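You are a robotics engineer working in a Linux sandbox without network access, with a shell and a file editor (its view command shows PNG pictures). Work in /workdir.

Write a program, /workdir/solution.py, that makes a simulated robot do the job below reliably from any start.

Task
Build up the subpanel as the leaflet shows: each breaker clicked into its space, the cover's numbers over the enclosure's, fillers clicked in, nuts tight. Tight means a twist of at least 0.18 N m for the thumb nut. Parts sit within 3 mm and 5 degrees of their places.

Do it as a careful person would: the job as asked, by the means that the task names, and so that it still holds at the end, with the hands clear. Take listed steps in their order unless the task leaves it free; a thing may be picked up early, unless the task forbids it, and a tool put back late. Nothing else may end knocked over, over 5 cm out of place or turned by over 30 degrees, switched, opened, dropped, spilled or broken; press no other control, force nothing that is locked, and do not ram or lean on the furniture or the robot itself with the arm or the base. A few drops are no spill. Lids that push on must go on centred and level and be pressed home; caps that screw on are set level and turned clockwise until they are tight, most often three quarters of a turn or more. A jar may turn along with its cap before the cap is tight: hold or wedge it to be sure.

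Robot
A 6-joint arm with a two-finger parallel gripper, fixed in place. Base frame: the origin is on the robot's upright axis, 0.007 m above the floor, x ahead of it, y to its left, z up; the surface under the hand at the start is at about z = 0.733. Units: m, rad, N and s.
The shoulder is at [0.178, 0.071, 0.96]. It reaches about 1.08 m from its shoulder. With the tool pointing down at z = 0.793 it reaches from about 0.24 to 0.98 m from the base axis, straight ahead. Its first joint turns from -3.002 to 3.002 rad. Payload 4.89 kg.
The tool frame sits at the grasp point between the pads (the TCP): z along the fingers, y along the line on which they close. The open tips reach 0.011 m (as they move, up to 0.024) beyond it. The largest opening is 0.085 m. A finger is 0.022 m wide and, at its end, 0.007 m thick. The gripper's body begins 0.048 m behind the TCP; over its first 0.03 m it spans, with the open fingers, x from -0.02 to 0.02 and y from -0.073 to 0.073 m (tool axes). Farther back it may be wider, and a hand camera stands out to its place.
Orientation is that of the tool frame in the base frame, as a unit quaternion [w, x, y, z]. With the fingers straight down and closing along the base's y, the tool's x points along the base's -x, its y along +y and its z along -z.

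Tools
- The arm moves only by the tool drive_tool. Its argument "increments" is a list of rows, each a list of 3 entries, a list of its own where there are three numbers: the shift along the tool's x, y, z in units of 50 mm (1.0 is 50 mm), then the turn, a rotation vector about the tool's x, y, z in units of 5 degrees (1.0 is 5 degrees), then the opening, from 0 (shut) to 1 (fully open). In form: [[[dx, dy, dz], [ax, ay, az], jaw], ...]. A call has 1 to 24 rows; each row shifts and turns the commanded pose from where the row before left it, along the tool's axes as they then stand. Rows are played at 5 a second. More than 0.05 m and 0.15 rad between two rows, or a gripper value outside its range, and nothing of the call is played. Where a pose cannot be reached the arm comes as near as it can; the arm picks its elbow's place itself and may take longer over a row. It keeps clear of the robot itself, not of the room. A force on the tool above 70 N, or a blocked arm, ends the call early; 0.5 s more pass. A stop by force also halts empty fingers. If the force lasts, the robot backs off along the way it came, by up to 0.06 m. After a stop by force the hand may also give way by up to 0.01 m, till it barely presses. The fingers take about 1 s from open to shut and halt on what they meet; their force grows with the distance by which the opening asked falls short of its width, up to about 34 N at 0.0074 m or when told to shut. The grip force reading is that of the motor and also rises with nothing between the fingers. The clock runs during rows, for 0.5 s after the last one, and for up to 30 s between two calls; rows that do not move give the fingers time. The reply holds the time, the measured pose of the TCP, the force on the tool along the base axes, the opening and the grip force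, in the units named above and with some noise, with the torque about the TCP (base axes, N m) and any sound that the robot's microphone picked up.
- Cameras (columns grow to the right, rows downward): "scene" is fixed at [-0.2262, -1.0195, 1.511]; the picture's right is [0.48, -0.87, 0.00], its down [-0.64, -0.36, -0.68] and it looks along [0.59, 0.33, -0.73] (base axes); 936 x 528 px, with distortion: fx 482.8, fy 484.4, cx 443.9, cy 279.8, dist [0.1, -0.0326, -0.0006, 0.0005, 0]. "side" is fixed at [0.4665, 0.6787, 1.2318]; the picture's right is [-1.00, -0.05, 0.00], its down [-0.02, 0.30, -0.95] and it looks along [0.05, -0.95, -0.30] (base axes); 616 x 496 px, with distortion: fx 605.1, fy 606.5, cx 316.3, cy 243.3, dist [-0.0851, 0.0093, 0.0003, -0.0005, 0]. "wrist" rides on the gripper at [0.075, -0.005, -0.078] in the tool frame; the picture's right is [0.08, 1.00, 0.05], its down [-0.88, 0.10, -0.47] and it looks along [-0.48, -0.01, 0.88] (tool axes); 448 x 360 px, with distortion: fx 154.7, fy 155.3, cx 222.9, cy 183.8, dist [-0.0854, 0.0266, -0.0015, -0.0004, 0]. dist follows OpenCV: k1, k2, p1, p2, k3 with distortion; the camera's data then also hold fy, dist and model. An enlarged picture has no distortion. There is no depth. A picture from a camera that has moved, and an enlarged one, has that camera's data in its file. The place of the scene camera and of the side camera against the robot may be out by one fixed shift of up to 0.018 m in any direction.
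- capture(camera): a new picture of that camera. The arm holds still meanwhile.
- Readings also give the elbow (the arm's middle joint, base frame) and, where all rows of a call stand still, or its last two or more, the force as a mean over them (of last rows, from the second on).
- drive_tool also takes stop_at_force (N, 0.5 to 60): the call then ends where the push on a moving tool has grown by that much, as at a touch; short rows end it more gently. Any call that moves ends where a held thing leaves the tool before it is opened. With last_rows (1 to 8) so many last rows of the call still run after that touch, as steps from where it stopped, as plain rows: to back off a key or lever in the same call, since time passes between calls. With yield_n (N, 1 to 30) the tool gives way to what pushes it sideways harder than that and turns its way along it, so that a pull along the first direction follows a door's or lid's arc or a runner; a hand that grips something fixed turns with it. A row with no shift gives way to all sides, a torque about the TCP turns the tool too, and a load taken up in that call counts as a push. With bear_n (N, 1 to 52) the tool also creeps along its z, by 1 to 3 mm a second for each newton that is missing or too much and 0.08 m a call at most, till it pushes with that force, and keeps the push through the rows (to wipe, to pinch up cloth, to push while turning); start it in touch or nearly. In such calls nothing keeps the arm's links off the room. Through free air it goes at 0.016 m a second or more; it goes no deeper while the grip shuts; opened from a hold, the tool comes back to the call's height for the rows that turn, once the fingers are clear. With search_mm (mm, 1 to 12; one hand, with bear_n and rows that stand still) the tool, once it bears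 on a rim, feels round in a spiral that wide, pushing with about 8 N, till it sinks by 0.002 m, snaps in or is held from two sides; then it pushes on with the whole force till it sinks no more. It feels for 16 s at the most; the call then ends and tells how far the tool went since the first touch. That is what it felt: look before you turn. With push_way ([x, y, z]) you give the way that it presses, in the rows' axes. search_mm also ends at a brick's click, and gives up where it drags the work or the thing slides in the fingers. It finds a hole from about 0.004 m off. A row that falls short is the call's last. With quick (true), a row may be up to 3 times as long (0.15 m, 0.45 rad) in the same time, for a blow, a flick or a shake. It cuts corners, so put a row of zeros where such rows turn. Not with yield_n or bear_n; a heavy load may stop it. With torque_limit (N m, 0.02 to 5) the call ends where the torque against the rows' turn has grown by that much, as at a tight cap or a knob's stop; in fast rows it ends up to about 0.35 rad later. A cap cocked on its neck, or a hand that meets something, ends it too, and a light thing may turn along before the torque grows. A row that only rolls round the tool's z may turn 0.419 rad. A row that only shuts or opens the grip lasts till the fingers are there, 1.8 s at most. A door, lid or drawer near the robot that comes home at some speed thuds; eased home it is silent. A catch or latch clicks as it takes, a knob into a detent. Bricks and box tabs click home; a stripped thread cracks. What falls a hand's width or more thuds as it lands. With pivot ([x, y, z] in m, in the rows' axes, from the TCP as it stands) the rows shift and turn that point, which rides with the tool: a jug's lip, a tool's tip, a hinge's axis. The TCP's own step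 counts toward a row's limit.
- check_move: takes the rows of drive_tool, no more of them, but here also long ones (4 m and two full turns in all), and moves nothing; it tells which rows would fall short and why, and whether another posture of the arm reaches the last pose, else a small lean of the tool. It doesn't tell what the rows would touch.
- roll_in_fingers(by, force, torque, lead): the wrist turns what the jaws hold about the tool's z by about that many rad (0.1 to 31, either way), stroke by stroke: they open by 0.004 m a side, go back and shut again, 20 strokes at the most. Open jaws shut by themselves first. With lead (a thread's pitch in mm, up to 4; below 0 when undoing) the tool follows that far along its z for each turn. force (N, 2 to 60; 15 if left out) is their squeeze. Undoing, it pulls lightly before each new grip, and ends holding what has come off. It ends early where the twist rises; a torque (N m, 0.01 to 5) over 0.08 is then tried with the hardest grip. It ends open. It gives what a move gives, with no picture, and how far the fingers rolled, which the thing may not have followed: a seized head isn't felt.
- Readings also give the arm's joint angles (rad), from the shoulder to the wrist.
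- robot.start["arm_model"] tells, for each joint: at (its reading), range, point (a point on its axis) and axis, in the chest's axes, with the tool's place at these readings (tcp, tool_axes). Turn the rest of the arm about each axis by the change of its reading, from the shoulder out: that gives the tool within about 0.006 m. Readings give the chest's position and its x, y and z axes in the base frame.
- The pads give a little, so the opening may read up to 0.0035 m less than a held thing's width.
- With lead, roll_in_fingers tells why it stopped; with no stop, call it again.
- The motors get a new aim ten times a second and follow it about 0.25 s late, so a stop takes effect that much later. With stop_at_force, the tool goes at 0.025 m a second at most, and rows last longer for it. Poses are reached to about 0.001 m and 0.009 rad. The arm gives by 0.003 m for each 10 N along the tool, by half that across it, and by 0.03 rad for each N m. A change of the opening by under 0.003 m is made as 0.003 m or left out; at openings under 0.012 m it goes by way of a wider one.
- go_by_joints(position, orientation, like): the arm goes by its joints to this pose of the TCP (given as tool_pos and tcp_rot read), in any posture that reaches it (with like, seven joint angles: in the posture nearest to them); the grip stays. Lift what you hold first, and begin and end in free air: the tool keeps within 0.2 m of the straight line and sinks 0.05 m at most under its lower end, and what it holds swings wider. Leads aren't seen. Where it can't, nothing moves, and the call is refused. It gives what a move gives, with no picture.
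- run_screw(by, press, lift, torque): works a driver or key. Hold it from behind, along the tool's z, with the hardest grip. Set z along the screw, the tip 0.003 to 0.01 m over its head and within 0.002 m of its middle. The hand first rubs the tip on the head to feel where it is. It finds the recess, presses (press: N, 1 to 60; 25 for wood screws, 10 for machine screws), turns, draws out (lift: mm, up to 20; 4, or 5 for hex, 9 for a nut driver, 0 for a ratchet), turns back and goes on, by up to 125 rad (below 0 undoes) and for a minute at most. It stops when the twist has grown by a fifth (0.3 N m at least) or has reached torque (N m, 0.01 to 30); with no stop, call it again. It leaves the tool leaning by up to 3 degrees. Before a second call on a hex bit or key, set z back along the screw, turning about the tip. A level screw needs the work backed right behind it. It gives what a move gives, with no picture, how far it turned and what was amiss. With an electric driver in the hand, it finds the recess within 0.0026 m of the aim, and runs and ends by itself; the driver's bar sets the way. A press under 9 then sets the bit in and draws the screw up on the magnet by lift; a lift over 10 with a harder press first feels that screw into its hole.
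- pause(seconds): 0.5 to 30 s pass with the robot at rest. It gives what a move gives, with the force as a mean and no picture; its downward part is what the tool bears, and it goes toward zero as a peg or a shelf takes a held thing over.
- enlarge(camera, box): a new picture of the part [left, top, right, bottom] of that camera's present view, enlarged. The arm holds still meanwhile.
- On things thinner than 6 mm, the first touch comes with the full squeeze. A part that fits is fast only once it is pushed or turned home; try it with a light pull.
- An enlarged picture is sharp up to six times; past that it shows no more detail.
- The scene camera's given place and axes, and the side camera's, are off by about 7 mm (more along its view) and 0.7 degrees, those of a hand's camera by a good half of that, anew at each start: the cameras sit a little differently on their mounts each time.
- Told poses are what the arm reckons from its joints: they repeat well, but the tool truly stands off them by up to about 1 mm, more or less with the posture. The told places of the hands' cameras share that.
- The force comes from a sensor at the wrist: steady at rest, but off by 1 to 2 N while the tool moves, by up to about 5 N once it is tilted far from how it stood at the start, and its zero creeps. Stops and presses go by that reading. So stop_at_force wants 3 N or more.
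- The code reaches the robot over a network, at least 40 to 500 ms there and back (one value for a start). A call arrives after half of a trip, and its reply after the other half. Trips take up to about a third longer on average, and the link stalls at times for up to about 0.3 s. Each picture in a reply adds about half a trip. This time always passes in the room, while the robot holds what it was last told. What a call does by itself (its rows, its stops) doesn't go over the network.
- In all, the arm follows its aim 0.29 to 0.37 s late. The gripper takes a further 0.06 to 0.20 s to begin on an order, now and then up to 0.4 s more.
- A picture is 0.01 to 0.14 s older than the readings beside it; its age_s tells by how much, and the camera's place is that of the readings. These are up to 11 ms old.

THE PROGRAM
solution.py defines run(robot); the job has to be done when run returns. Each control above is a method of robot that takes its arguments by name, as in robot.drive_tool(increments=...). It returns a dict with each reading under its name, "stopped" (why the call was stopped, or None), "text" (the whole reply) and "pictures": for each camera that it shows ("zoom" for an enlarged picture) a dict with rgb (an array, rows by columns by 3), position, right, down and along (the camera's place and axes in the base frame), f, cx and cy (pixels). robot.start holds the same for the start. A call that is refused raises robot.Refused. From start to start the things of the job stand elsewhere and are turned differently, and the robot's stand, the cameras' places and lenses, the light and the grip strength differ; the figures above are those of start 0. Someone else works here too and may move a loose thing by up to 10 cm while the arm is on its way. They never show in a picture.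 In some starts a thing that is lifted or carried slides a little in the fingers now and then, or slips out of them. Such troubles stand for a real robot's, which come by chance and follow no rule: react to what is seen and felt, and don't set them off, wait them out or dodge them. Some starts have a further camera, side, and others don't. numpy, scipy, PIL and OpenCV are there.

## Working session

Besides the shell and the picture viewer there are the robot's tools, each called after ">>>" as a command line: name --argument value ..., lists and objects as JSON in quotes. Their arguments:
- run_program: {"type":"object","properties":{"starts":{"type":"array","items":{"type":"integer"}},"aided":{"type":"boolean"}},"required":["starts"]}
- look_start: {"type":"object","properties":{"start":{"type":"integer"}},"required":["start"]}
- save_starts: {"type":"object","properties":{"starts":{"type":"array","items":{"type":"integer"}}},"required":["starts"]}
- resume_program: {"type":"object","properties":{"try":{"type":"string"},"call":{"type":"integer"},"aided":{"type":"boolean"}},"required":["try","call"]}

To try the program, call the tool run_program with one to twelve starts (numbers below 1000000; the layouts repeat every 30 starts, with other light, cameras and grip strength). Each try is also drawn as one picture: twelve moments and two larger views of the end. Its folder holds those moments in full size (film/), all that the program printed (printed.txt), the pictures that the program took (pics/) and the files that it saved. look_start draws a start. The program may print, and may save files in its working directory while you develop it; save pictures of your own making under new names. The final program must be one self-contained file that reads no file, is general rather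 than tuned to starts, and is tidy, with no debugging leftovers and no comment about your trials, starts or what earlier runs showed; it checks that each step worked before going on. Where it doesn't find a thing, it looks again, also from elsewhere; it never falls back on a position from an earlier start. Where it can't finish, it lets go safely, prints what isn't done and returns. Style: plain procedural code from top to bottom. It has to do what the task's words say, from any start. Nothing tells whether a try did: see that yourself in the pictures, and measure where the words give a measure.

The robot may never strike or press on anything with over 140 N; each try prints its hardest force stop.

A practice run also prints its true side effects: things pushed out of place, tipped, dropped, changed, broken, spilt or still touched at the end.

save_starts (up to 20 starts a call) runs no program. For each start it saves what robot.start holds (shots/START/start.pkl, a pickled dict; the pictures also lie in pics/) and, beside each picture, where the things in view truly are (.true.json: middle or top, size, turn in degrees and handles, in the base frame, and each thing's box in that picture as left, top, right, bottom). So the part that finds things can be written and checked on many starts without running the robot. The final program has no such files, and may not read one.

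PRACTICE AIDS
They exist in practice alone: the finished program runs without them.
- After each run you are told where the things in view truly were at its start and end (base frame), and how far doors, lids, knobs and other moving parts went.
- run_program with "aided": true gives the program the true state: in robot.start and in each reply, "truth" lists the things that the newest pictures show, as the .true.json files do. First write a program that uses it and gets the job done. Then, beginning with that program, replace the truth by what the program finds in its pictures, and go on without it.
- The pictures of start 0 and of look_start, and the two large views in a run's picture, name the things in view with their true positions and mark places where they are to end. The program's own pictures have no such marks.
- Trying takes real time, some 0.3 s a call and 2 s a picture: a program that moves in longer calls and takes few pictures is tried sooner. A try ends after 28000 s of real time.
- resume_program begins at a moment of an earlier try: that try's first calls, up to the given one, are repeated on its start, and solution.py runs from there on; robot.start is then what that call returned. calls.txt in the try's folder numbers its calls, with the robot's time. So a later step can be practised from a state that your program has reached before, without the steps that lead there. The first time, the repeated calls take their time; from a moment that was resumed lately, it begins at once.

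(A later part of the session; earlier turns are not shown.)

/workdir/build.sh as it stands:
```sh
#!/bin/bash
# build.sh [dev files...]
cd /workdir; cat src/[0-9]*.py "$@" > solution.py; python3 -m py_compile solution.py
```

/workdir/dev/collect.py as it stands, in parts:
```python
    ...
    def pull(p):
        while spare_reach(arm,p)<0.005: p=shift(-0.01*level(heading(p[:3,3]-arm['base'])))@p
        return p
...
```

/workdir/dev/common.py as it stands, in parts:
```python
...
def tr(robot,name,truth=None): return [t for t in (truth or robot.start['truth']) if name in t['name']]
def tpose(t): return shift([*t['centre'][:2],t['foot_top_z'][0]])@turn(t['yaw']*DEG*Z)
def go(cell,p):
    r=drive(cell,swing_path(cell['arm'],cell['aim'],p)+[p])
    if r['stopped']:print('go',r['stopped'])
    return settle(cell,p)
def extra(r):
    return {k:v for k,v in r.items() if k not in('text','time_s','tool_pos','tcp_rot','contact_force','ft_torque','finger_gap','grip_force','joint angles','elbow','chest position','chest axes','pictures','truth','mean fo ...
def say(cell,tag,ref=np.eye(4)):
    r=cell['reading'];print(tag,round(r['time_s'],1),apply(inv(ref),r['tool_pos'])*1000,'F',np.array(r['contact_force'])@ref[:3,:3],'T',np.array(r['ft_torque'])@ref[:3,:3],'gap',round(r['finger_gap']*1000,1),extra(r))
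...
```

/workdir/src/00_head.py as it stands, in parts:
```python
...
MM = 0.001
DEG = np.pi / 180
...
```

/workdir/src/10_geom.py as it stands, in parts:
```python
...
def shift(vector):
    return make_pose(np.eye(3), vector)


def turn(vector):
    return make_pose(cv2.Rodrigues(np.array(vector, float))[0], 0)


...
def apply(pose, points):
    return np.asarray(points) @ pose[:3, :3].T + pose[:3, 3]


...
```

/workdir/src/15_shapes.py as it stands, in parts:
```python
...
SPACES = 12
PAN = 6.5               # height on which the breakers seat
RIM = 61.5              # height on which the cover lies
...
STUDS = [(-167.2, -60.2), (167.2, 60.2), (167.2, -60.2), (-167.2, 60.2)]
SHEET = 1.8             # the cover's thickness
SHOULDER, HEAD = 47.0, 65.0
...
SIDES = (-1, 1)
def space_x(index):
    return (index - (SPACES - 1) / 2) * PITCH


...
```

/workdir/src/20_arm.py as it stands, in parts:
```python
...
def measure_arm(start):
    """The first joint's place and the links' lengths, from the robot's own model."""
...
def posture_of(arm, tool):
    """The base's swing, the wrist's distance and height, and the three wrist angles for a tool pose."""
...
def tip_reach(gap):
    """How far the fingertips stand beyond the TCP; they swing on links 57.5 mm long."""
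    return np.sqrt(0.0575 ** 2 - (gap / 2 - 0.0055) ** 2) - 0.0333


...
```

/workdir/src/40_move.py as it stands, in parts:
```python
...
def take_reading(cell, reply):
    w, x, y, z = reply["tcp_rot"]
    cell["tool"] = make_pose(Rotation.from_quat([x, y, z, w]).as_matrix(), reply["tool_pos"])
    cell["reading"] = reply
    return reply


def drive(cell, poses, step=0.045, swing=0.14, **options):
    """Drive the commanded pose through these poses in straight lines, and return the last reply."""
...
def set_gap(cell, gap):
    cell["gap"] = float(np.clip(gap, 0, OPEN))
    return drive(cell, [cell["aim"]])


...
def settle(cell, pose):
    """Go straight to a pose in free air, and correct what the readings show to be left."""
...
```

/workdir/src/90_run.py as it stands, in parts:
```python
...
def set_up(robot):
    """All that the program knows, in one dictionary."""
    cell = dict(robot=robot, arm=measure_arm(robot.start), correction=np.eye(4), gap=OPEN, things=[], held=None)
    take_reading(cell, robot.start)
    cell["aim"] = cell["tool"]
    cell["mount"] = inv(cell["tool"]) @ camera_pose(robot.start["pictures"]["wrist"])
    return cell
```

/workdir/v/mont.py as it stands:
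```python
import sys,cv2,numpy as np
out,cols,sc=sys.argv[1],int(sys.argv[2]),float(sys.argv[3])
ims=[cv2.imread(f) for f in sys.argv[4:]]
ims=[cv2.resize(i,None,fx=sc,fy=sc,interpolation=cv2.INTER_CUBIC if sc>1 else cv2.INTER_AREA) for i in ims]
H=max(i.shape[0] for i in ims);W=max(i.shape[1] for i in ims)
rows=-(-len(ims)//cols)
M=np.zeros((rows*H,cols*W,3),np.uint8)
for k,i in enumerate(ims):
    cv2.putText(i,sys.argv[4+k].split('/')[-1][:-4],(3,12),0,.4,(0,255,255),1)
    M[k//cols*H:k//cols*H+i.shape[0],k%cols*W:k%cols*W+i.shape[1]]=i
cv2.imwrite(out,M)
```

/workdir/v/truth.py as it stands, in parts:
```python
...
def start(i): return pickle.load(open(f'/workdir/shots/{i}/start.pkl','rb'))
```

View /workdir/runs/009_start6/film.png

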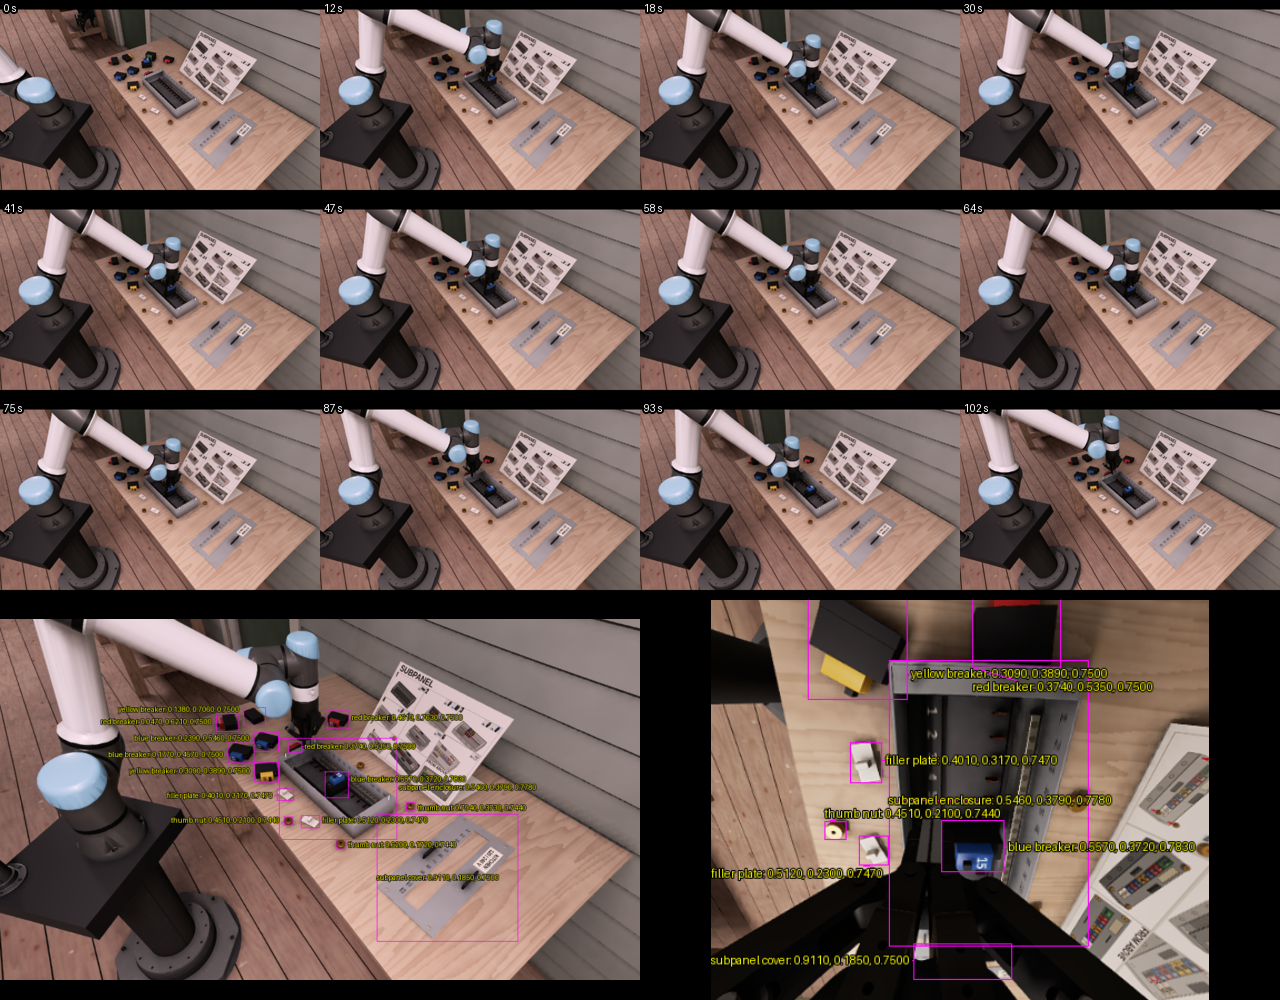

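```bash
cd /workdir
ls runs/009_start6/pics runs/003_start0/pics runs/004_start0/pics | head -80; python3 v/mont.py v/a.jpg 2 1.3 runs/009_start6/pics/*wrist.png
```

```text
runs/003_start0/pics:
000_scene.json
000_scene.png
000_side.json
000_side.png
000_wrist.json
000_wrist.png
001_zoom.json
001_zoom.png
003_wrist.json
003_wrist.png
004_zoom.json
004_zoom.png
005_zoom.json
005_zoom.png
007_wrist.json
007_wrist.png
008_zoom.json
008_zoom.png

runs/004_start0/pics:
000_scene.json
000_scene.png
000_side.json
000_side.png
000_wrist.json
000_wrist.png
001_zoom.json
001_zoom.png
002_zoom.json
002_zoom.png
003_zoom.json
003_zoom.png
004_zoom.json
004_zoom.png
005_zoom.json
005_zoom.png
006_zoom.json
006_zoom.png
007_zoom.json
007_zoom.png
008_zoom.json
008_zoom.png
009_zoom.json
009_zoom.png
010_zoom.json
010_zoom.png
011_zoom.json
011_zoom.png
012_zoom.json
012_zoom.png
013_zoom.json
013_zoom.png
014_zoom.json
014_zoom.png
015_zoom.json
015_zoom.png
016_zoom.json
016_zoom.png
017_zoom.json
017_zoom.png

runs/009_start6/pics:
000_scene.json
000_scene.png
000_side.json
000_side.png
000_wrist.json
000_wrist.png
011_wrist.json
011_wrist.png
047_wrist.json
047_wrist.png
069_wrist.json
069_wrist.png
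084_wrist.json
084_wrist.png
```

View /workdir/v/a.jpg

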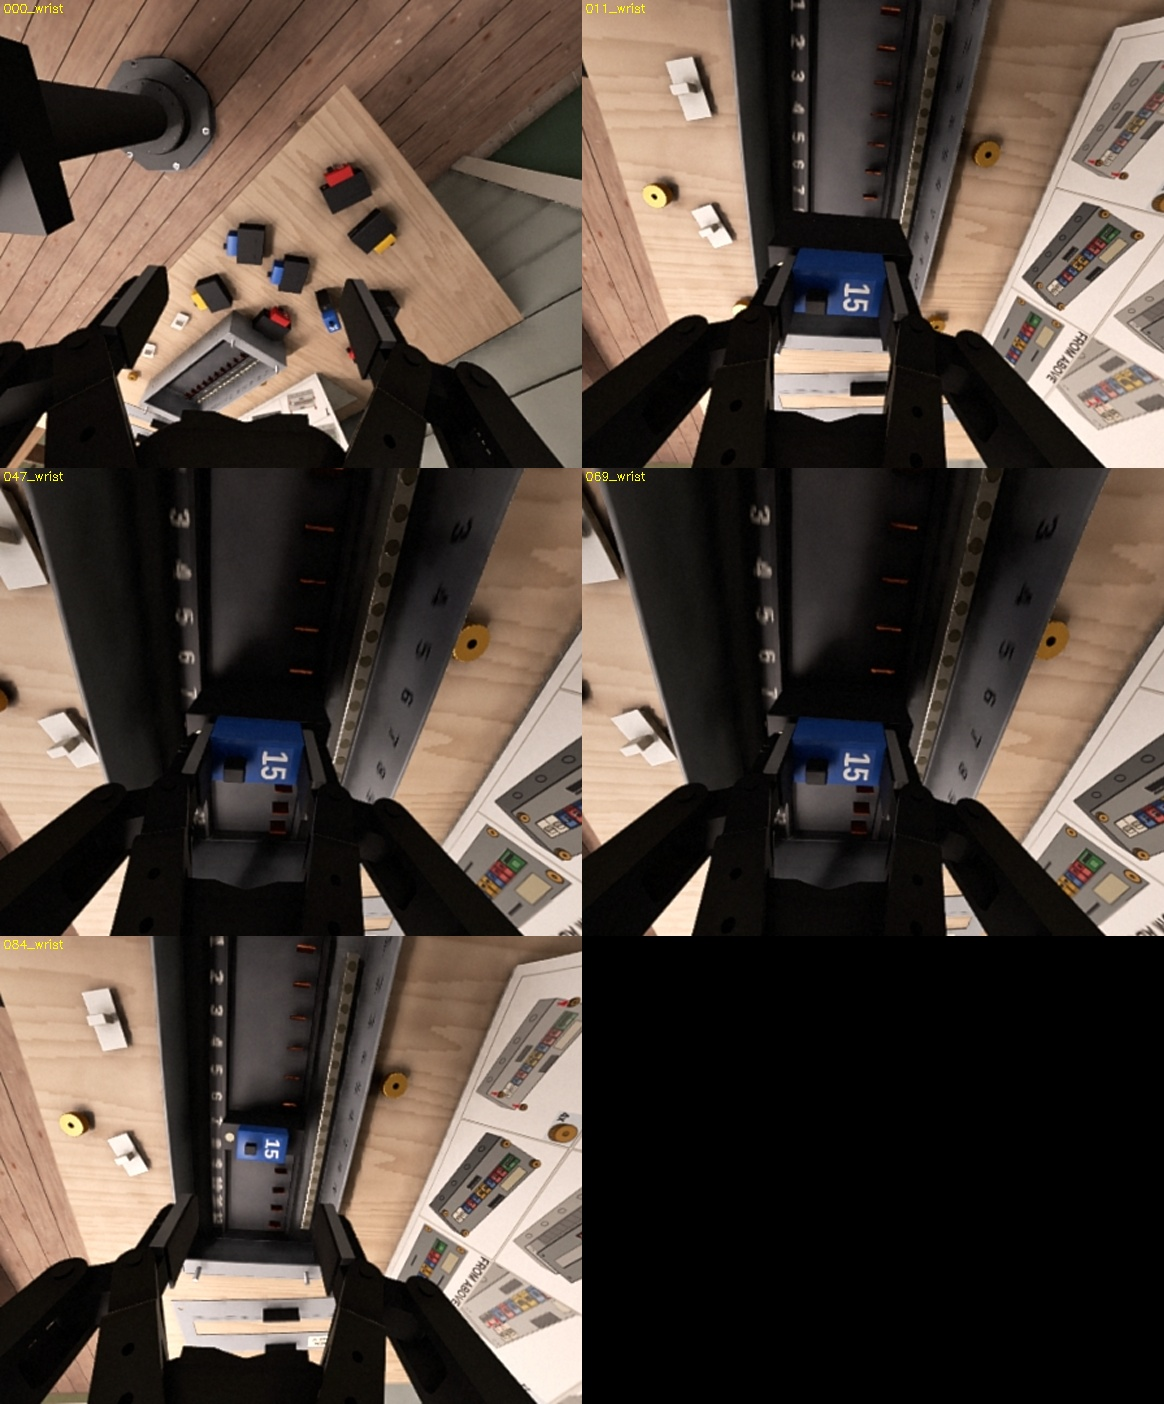

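```bash
cd /workdir && python3 - <<'E'
s=open('dev/common.py').read()
s=s.replace("return {k:v for k,v in r.items()","return {k:(v[:45] if k=='stopped' else v) for k,v in r.items()").replace("'joints allow' not in k","'joints allow' not in k and 'stopped in' not in k")
open('dev/common.py','w').write(s)
E
cat > dev/mech1.py <<'E'
def run(robot):
    cell=set_up(robot)
    e=tr(robot,'encl')[0];E=tpose(e);u=e['size'][0]/360
    B=tpose([t for t in tr(robot,'breaker') if t['tilt']<5][0])
    G=shift((SHOULDER*u+1*MM+tip_reach(40*u))*Z)@turn(np.pi*Y)
    if abs(posture_of(cell['arm'],B@G)[5])>2.9 or abs(posture_of(cell['arm'],E@G)[5])>2.9: G=G@turn(np.pi*Z)
    cell['gap']=.06
    go(cell,shift(.1*Z)@B@G);settle(cell,B@G);set_gap(cell,0);say(cell,'grip',B)
    drive(cell,[shift(.12*Z)@B@G]);take_reading(cell,robot.pause(seconds=.5));say(cell,'lift',B)
    for idx in (7,4,9):
        S=E@shift([space_x(idx)*u,0,PAN*u]);ref=S@shift(G[:3,3]);o=S@G
        go(cell,shift(.03*Z)@o)
        drive(cell,[shift(-.003*Z)@o],step=.002,stop_at_force=4);say(cell,'touch %d'%idx,ref)
        for k in range(24):
            r=drive(cell,[shift(-.0015*Z)@cell['aim']]);say(cell,'p',ref)
            if r['contact_force'][2]>45 or extra(r):break
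        held=False
        for k in range(14):
            r=drive(cell,[shift(.003*Z)@cell['aim']]);say(cell,'u',ref)
            if r['contact_force'][2]<-8:held=True;break
        if held:
            drive(cell,[shift(-.003*Z)@cell['aim']]);break
    set_gap(cell,.06);drive(cell,[shift(.12*Z)@cell['aim']]);robot.capture(camera='wrist')
    # cover
    C=tpose(tr(robot,'cover')[0])
    s=min(SIDES,key=lambda s:norm(apply(C,[0,s*56*u,0])[:2]))
    G=shift([0,s*56*u,(SHEET*u+2*MM+tip_reach(5*u))])@turn(np.pi*Y)
    if abs(posture_of(cell['arm'],C@G)[5])>2.9 or abs(posture_of(cell['arm'],E@G)[5])>2.9: G=G@turn(np.pi*Z)
    cell['gap']=.03
    go(cell,shift(.15*Z)@C@G);settle(cell,C@G);set_gap(cell,0);say(cell,'cgrip',C);robot.capture(camera='wrist')
    drive(cell,[shift(.13*Z)@C@G],step=.015);take_reading(cell,robot.pause(seconds=.5));say(cell,'clift',C)
    r=robot.capture(camera='wrist');print(tr(robot,'cover',r['truth']))
    robot.pause(seconds=5);r=robot.capture(camera='wrist');print(tr(robot,'cover',r['truth']))
    S=E@shift([0,0,RIM*u]);ref=S@shift(G[:3,3]);o=S@G
    go(cell,shift(.05*Z)@o);r=robot.capture(camera='wrist');print(tr(robot,'cover',r['truth']),tr(robot,'encl',r['truth']))
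    drive(cell,[shift(-.003*Z)@o],step=.002,stop_at_force=6);say(cell,'ctouch',ref)
    r=robot.capture(camera='wrist');print(tr(robot,'cover',r['truth']))
    set_gap(cell,.03);drive(cell,[shift(.12*Z)@cell['aim']]);r=robot.capture(camera='wrist');print(tr(robot,'cover',r['truth']))
    print('.\n'*1500)
E
./build.sh dev/common.py dev/mech1.py
```

```text
(no output)
```

>>> run_program --starts '[6]' --aided true

```text
start 6: the program ran to its end; ended at 68 s after 50 calls; force stops 0; side effects: none; picture: runs/010_start6/film.png
truly, at the start (base frame, m): subpanel enclosure middle [0.555, 0.389, 0.778], turned -39.0 degrees; subpanel cover middle [0.911, 0.185, 0.75], turned -123.0 degrees; green breaker middle [0.315, 0.745, 0.763], turned -56.0 degrees; red breaker middle [0.461, 0.763, 0.75], turned -67.0 degrees; red breaker middle [0.047, 0.621, 0.75], turned -114.0 degrees; blue breaker middle [0.318, 0.644, 0.775], turned -60.0 degrees; yellow breaker middle [0.138, 0.706, 0.75], turned 86.0 degrees; yellow breaker middle [0.309, 0.389, 0.75], turned -31.0 degrees; blue breaker middle [0.239, 0.546, 0.75], turned -63.0 degrees; red breaker middle [0.374, 0.535, 0.75], turned -179.0 degrees; blue breaker middle [0.177, 0.457, 0.75], turned -58.0 degrees; filler plate middle [0.401, 0.317, 0.747], turned -116.0 degrees; filler plate middle [0.512, 0.23, 0.747], turned -106.0 degrees; thumb nut middle [0.451, 0.21, 0.744], turned 19.0 degrees; thumb nut middle [0.62, 0.172, 0.744], turned -136.0 degrees; thumb nut middle [0.794, 0.373, 0.744], turned 43.0 degrees
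truly, at the end (base frame, m): subpanel enclosure middle [0.555, 0.389, 0.778], turned -39.0 degrees; subpanel cover middle [0.554, 0.388, 0.814], turned -39.0 degrees; green breaker middle [0.315, 0.745, 0.763], turned -56.0 degrees; red breaker middle [0.461, 0.763, 0.75], turned -67.0 degrees; red breaker middle [0.047, 0.621, 0.75], turned -114.0 degrees; blue breaker middle [0.586, 0.364, 0.784], turned -39.0 degrees; yellow breaker middle [0.138, 0.706, 0.75], turned 86.0 degrees; yellow breaker middle [0.309, 0.389, 0.75], turned -31.0 degrees; blue breaker middle [0.239, 0.546, 0.75], turned -63.0 degrees; red breaker middle [0.374, 0.535, 0.75], turned -179.0 degrees; blue breaker middle [0.177, 0.457, 0.75], turned -58.0 degrees; filler plate middle [0.401, 0.317, 0.747], turned -116.0 degrees; filler plate middle [0.512, 0.23, 0.747], turned -106.0 degrees; thumb nut middle [0.451, 0.21, 0.744], turned 19.0 degrees; thumb nut middle [0.62, 0.172, 0.744], turned -136.0 degrees; thumb nut middle [0.794, 0.373, 0.744], turned 43.0 degrees

.
.
.
.
.
.
.
.
.
.
.
.
.
.
.
.
.
.
.
.
.
.
.
.
.
.
.
.
.
.
.
.
.
.
.
.
.
.
.
.
.
.
.
.
.
.
.
.
.
.
.
.
.
.
.
.
.
.
.
.
.
.
.
.
.
.
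.
.
.
.
.
.
.
.
.
.
.
.
.
.
.
.
.
.
.
.
.
.
.
.
.
.
.
.
.
.
.
.
.
.
.
.
.
.
.
.
.
.
.
.
.
.
.
.
.
.
.
.
.
.
.
.
.
.
.
.
.
.
.
.
.
.
.
.
.
.
.
.
.
.
.
.
.
.
.
.
.
.
.
.
.
.
.
.
.
.
.
.
.
.
.
.
.
.
.
.
.
.
.
.
.
.
.
.
.
.
.
.
.
.
.
.
.
.
.
.
.
.
.
.
.
.
.
.
.
.
.
.
.
.
.
.
.
.
.
.
.
.
.
.
.
.
.
.
.
.
.
.
.
.
.
.
.
.
.
.
.
.
.
.
.
.
.
.
.
.
.
.
.
.
.
.
.
.
.
.
.
.
.
.
.
.
.
.
.
.
.
.
.
.
.
.
.
.
.
.
.
.
.
.
.
.
.
.
.
.
.
.
.
.
.
.
.
.
.
.
.
.
.
.
.
.
.
.
.
.
.
.
.
.
.
.
.
.
.
.
.
.
.
.
.
.
.
.
.
.
.
.
.
.
.
.
.
.
.
.
.
.
.
.
.
.
.
.
.
.
.
.
.
.
.
.
.
.
.
.
.
.
.
.
.
.
.
.
.
.
.
.
.
.
.
.
.
.
.
.
.
.
.
.
.
.
.
.
.
.
.
.
.
.
.
.
.
.
.
.
.
.
.
.
.
.
.
.
.
.
.
.
.
.
.
.
.
.
.
.
.
.
.
.
.
.
.
.
.
.
.
.
.
.
.
.
.
.
.
.
.
.
.
.
.
.
.
.
.
.
.
.
.
.
.
.
.
.
.
.
.
.
.
.
.
.
.
.
.
.
.
.
.
.
.
.
.
.
.
.
.
.
.
.
.
.
.
.
.
.
.
.
.
.
.
.
.
.
.
.
.
.
.
.
.
.
.
.
.
.
.
.
.
.
.
.
.
.
.
.
.
.
.
.
.
.
.
.
.
.
.
.
.
.
.
.
.
.
.
.
.
.
.
.
.
.
.
.
.
.
.
.
.
.
.
.
.
.
.
.
.
.
.
.
.
.
.
.
.
.
.
.
.
.
.
.
.
.
.
.
.
.
.
.
.
.
.
.
.
.
.
.
.
.
.
.
.
.
.
.
.
.
.
.
.
.
.
.
.
.
.
.
.
.
.
.
.
.
.
.
.
.
.
.
.
.
.
.
.
.
.
.
.
.
.
.
.
.
.
.
.
.
.
.
.
.
.
.
.
.
.
.
.
.
.
.
.
.
.
.
.
.
.
.
.
.
.
.
.
.
.
.
.
.
.
.
.
.
.
.
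.
.
.
.
.
.
.
.
.
.
.
.
.
.
.
.
.
.
.
.
.
.
.
.
.
.
.
.
.
.
.
.
.
.
.
.
.
.
.
.
.
.
.
.
.
.
.
.
.
.
.
.
.
.
.
.
.
.
.
.
.
.
.
.
.
.
.
.
.
.
.
.
.
.
.
.
.
.
.
.
.
.
.
.
.
.
.
.
.
.
.
.
.
.
.
.
.
.
.
.
.
.
.
.
.
.
.
.
.
.
.
.
.
.
.
.
.
.
.
.
.
.
.
.
.
.
.
.
.
.
.
.
.
.
.
.
.
.
.
.
.
.
.
.
.
.
.
.
.
.
.
.
.
.
.
.
.
.
.
.
.
.
.
.
.
.
.
.
.
.
.
.
.
.
.
.
.
.
.
.
.
.
.
.
.
.
.
.
.
.
.
.
.
.
.
.
.
.
.
.
.
.
.
.
.
.
.
.
.
.
.
.
.
.
.
.
.
.
.
.
.
.
.
.
.
.
.
.
.
.
.
.
.
.
.
.
.
.
.
.
.
.
.
.
.
.
.
.
.
.
.
.
.
.
.
.
.
.
.
.
.
.
.
.
.
.
.
.
.
.
.
.
.
.
.
.
.
.
.
.
.
.
.
.
.
.
.
.
.
.
.
.
.
.
.
.
.
.
.
.
.
.
.
.
.
.
.
.
.
.
.
.
.
.
.
.
.
.
.
.
.
.
.
.
.
.
.
.
.
.
.
.
.
.
.
.
.
.
.
.
.
.
.
.
.
.
.
.
.
.
.
.
.
.
.
.
.
.
.
.
.
.
.
.
.
.
.
.
.
.
.
.
.
.
.
.
.
.
.
.
.
.
.
.
.
.
.
.
.
.
.
.
.
.
.
.
.
.
.
.
.
.
.
.
.
.
.
.
.
.
.
.
.
.
.
.
.
.
.
.
.
.
.
.
.
.
.
.
.
.
.
.
.
.
.
.
.
.
.
.
.
.
.
.
.
.
.
.
.
.
.
.
.
.
.
.
.
.
.
.
.
.
.
.
.
.
.
.
.
.
.
.
.
.
.
.
.
.
.
.
.
.
.
.
.
.
.
.
.
.
.
.
.
.
.
.
.
.
.
.
.
.
.
.
.
.
.
.
.
.
.
.
.
.
.
.
.
.
.
.
.
.
.
.
.
.
.
.
.
.
.
.
.
.
.
.
.
.
.
.
.
.
.
.
.
.
.
.
.
.
.
.
.
.
.
.
.
.
.
.
.
.
.
.
.
.
.
.
.
.
.
.
.
.
.
.
.
.
.
.
.
.
.
```

```bash
cd /workdir && grep -v '^\.$' runs/010_start6/printed.txt
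```

```text
grip 7.1 [-0.12  0.19 72.6 ] F [-0.03 -0.45  0.5 ] T [ 0.01 -0.02  0.03] gap 41.5 {}
lift 9.5 [ -0.22   0.01 192.5 ] F [ 0.04 -0.14 -1.2 ] T [ 0.03 -0.01  0.03] gap 41.5 {}
touch 7 17.5 [ 0.16 -0.08  3.12] F [ 0.39  0.31 -0.2 ] T [-0.05  0.03  0.02] gap 41.5 {'stopped': 'stopped in row 17: the force on the tool chan'}
p 18.4 [ 0.16 -0.08  3.12] F [0.09 0.2  2.3 ] T [-0.08  0.02  0.03] gap 41.5 {}
p 19.4 [0.25 0.13 3.02] F [-0.4  -0.46  6.5 ] T [-0.11  0.    0.02] gap 41.5 {}
p 20.3 [0.42 0.39 3.02] F [-0.59 -0.86  8.7 ] T [-0.16  0.01  0.05] gap 41.5 {}
p 21.2 [0.51 0.6  3.12] F [-1.1 -2.3 13.2] T [-0.24  0.06  0.07] gap 41.5 {}
p 22.2 [0.42 0.39 3.02] F [-0.54 -1.08 15.1 ] T [-0.18  0.03  0.05] gap 41.5 {}
p 23.1 [0.65 0.58 3.02] F [-1.48 -3.9  19.6 ] T [-0.27  0.14  0.1 ] gap 41.5 {}
p 24.3 [0.58 0.52 2.92] F [-0.81 -2.33 21.8 ] T [-0.29  0.15  0.09] gap 41.5 {}
p 25.2 [0.5  0.46 2.92] F [-0.64 -2.71 24.1 ] T [-0.28  0.17  0.08] gap 41.5 {}
p 26.2 [ 0.02 -0.06  1.92] F [-3.27 -6.13 27.  ] T [-0.22  0.02  0.08] gap 41.5 {'heard': 'snap'}
u 27.1 [ 0.02 -0.06  1.92] F [-2.49 -4.72 20.3 ] T [-0.18  0.01  0.09] gap 41.5 {}
u 28.1 [ 0.08 -0.14  1.92] F [-1.68 -3.16 13.7 ] T [-0.1  -0.    0.09] gap 41.5 {}
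u 29.0 [ 0.08 -0.14  1.92] F [-0.73 -1.49  6.9 ] T [-0.05 -0.04  0.09] gap 41.5 {}
u 30.0 [ 0.08 -0.14  1.92] F [0.3  0.11 0.4 ] T [ 0.02 -0.04  0.09] gap 41.5 {}
u 30.9 [ 0.08 -0.14  1.92] F [ 0.57  0.72 -8.  ] T [ 0.04 -0.11  0.08] gap 41.5 {}
u 31.9 [ 0.08 -0.14  1.92] F [  0.67   0.29 -17.1 ] T [ 0.07 -0.12  0.09] gap 41.5 {}
cgrip 46.7 [ -0.02 -58.91  28.5 ] F [-1.61 -0.09  1.  ] T [-0.37 -0.91 -0.1 ] gap 6.0 {}
clift 50.3 [  0.28 -59.92 157.9 ] F [-0.61  0.2  -5.2 ] T [-0.3  -0.07  0.  ] gap 6.5 {}
[{'name': 'subpanel cover', 'centre': [0.91, 0.186, 0.879], 'size': [0.376, 0.167, 0.025], 'yaw': -123.0, 'tilt': 0, 'foot_top_z': [0.866, 0.892]}]
[{'name': 'subpanel cover', 'centre': [0.91, 0.186, 0.879], 'size': [0.376, 0.167, 0.025], 'yaw': -123.0, 'tilt': 0, 'foot_top_z': [0.866, 0.892]}]
[{'name': 'subpanel cover', 'centre': [0.555, 0.39, 0.863], 'size': [0.376, 0.167, 0.025], 'yaw': -39.0, 'tilt': 1, 'foot_top_z': [0.848, 0.878]}] [{'name': 'subpanel enclosure', 'centre': [0.555, 0.389, 0.778], 'size': [0.376, 0.167, 0.081], 'yaw': -39.0, 'tilt': 0, 'foot_top_z': [0.737, 0.818]}]
ctouch 65.6 [-0.42  1.01 17.26] F [ 0.48  0.52 -3.7 ] T [-0.33  0.21  0.  ] gap 6.5 {'stopped': 'stopped in row 19: the force on the tool chan'}
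[{'name': 'subpanel cover', 'centre': [0.555, 0.39, 0.831], 'size': [0.376, 0.167, 0.025], 'yaw': -39.0, 'tilt': 0, 'foot_top_z': [0.818, 0.844]}]
[{'name': 'subpanel cover', 'centre': [0.554, 0.388, 0.814], 'size': [0.376, 0.167, 0.025], 'yaw': -39.0, 'tilt': 0, 'foot_top_z': [0.802, 0.827]}]
```

```bash
cd /workdir
sed -i 's/^PAN = 6.5 /PAN = 8.2 /' src/15_shapes.py
cat >> dev/common.py <<'E'
import builtins
def print(*a):
    with open('log.txt','a') as f: builtins.print(*a,file=f)
E
tail -3 runs/010_start6/calls.txt | cut -c1-150
cat > dev/mech2.py <<'E'
def run(robot):
    st=pickle.loads(ARM)
    cell=dict(robot=robot,arm=measure_arm(st),correction=np.eye(4),gap=.03)
    take_reading(cell,robot.pause(seconds=.5));cell['aim']=cell['tool']
    u=.376/360;E=shift([.555,.389,.737])@turn(-39*DEG*Z)
    for (x,y,a),idx in (((.401,.317,-116),10),((.512,.23,-106),11)):
        B=shift([x,y,.737])@turn(a*DEG*Z)
        G=shift((7*u+1.5*MM+tip_reach(7*u))*Z)@turn(np.pi*Y)
        if abs(posture_of(cell['arm'],B@G)[5])>2.9 or abs(posture_of(cell['arm'],E@G)[5])>2.9: G=G@turn(np.pi*Z)
        cell['gap']=.025
        go(cell,shift(.13*Z)@B@G);settle(cell,B@G);set_gap(cell,0);say(cell,'grip',B);robot.capture(camera='wrist')
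        drive(cell,[shift(.13*Z)@B@G]);take_reading(cell,robot.pause(seconds=.5));say(cell,'lift',B)
        S=E@shift([space_x(idx)*u,0,(RIM+SHEET-5.2)*u]);ref=S@shift(G[:3,3]);o=S@G
        go(cell,shift(.06*Z)@o);settle(cell,shift(.012*Z)@o);robot.capture(camera='wrist')
        if idx==10:
          for dx,dy in ((0,3),(0,2),(0,1),(0,-1),(0,-2),(0,-3)):
            q=S@shift([dx*MM,dy*MM,0])@G
            settle(cell,shift(.012*Z)@q)
            drive(cell,[shift(-.003*Z)@q],step=.002,stop_at_force=3);say(cell,'touch %d %d'%(dx,dy),ref)
            drive(cell,[shift(.012*Z)@q])
        settle(cell,shift(.012*Z)@o)
        drive(cell,[shift(-.003*Z)@o],step=.002,stop_at_force=4);say(cell,'touch %d'%idx,ref)
        for k in range(24):
            r=drive(cell,[shift(-.0015*Z)@cell['aim']]);say(cell,'p',ref)
            if r['contact_force'][2]>35 or extra(r):break
        for k in range(14):
            r=drive(cell,[shift(.002*Z)@cell['aim']]);say(cell,'u',ref)
            if r['contact_force'][2]<-1.5:break
        drive(cell,[shift(-.002*Z)@cell['aim']])
        set_gap(cell,.025);drive(cell,[shift(.08*Z)@cell['aim']]);r=robot.capture(camera='wrist');print(tr(robot,'filler',r['truth']))
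    for (x,y),stud,mode in (((.451,.21),0,0),((.62,.172),2,1)):
        B=shift([x,y,.737])@turn(-39*DEG*Z)
        G=shift((5*u+tip_reach(24*u))*Z)@turn(np.pi*Y)
        if abs(posture_of(cell['arm'],E@G)[5])>1.6: G=G@turn(np.pi*Z)
        cell['gap']=.04
        go(cell,shift(.15*Z)@B@G);settle(cell,B@G);set_gap(cell,0);say(cell,'ngrip',B);robot.capture(camera='wrist')
        drive(cell,[shift(.15*Z)@B@G])
        S=E@shift(np.r_[STUDS[stud],RIM+SHEET]*u);ref=S@shift(G[:3,3]);o=S@G
        go(cell,shift(.08*Z)@o);settle(cell,shift(.022*Z)@o);robot.capture(camera='wrist')
        if mode==0:
          for dx,dy in ((0,3),(0,2),(0,1),(0,-1),(0,-2),(0,-3),(2,0),(1,0),(-1,0),(-2,0)):
            q=S@shift([dx*MM,dy*MM,0])@G
            settle(cell,shift(.022*Z)@q)
            drive(cell,[shift(-.003*Z)@q],step=.002,stop_at_force=3);say(cell,'touch %d %d'%(dx,dy),ref)
            drive(cell,[shift(.022*Z)@q],stop_at_force=5);say(cell,'  up',ref)
        settle(cell,shift(.022*Z)@o)
        drive(cell,[shift(-.003*Z)@o],step=.002,stop_at_force=4);say(cell,'touch',ref)
        if mode==1:
            r=drive(cell,[cell['aim']]*3,bear_n=8,search_mm=3);say(cell,'search',ref)
        robot.capture(camera='wrist')
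        for k in range(14):
            r=take_reading(cell,robot.roll_in_fingers(by=6.28,force=20,torque=.22,lead=1.0));say(cell,'roll',ref)
            if k==0:print(r['text'])
            p=robot.capture(camera='wrist');print([t for t in tr(robot,'nut',p['truth']) if norm(t['centre'][:2]-S[:2,3])<.03])
            if 'twist' in r['text'] and 'rose' in r['text']:break
        print(r['text'])
        cell['aim']=cell['tool'];cell['gap']=.04
        drive(cell,[shift(.08*Z)@cell['aim']])
E
python3 - <<'E' >> dev/mech2.py
import pickle
s=pickle.load(open('/workdir/shots/6/start.pkl','rb'))
print('ARM=',pickle.dumps({k:s[k] for k in('arm_model','chest position')}))
E
./build.sh dev/common.py dev/mech2.py
```

```text
48 67.0 s drive_tool
49 68.4 s drive_tool
50 68.4 s capture
```

>>> resume_program --try "010_start6" --call 50 --aided true

```text
start 6: the program ran to its end; ended at 355 s after 203 calls; force stops 1, the hardest at 86 N; side effects: none; picture: runs/011_start6/film.png
truly, at the start (base frame, m): subpanel enclosure middle [0.555, 0.389, 0.778], turned -39.0 degrees; subpanel cover middle [0.911, 0.185, 0.75], turned -123.0 degrees; green breaker middle [0.315, 0.745, 0.763], turned -56.0 degrees; red breaker middle [0.461, 0.763, 0.75], turned -67.0 degrees; red breaker middle [0.047, 0.621, 0.75], turned -114.0 degrees; blue breaker middle [0.318, 0.644, 0.775], turned -60.0 degrees; yellow breaker middle [0.138, 0.706, 0.75], turned 86.0 degrees; yellow breaker middle [0.309, 0.389, 0.75], turned -31.0 degrees; blue breaker middle [0.239, 0.546, 0.75], turned -63.0 degrees; red breaker middle [0.374, 0.535, 0.75], turned -179.0 degrees; blue breaker middle [0.177, 0.457, 0.75], turned -58.0 degrees; filler plate middle [0.401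, 0.317, 0.747], turned -116.0 degrees; filler plate middle [0.512, 0.23, 0.747], turned -106.0 degrees; thumb nut middle [0.451, 0.21, 0.744], turned 19.0 degrees; thumb nut middle [0.62, 0.172, 0.744], turned -136.0 degrees; thumb nut middle [0.794, 0.373, 0.744], turned 43.0 degrees
truly, at the end (base frame, m): subpanel enclosure middle [0.556, 0.387, 0.778], turned -39.0 degrees; subpanel cover middle [0.555, 0.387, 0.814], turned -38.0 degrees; green breaker middle [0.315, 0.745, 0.763], turned -56.0 degrees; red breaker middle [0.461, 0.763, 0.75], turned -67.0 degrees; red breaker middle [0.047, 0.621, 0.75], turned -114.0 degrees; blue breaker middle [0.587, 0.362, 0.784], turned -39.0 degrees; yellow breaker middle [0.138, 0.706, 0.75], turned 86.0 degrees; yellow breaker middle [0.309, 0.389, 0.75], turned -31.0 degrees; blue breaker middle [0.239, 0.546, 0.75], turned -63.0 degrees; blue breaker middle [0.177, 0.457, 0.75], turned -58.0 degrees; filler plate middle [0.649, 0.313, 0.809], turned -39.0 degrees; filler plate middle [0.67, 0.296, 0.809], turned -39.0 degrees; thumb nut middle [0.38, 0.447, 0.816], turned 8.0 degrees; thumb nut middle [0.62, 0.172, 0.744], turned -136.0 degrees; thumb nut middle [0.794, 0.373, 0.744], turned 43.0 degrees; thumb nut middle [0.609, 0.521, 0.744], turned -30.0 degrees
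```

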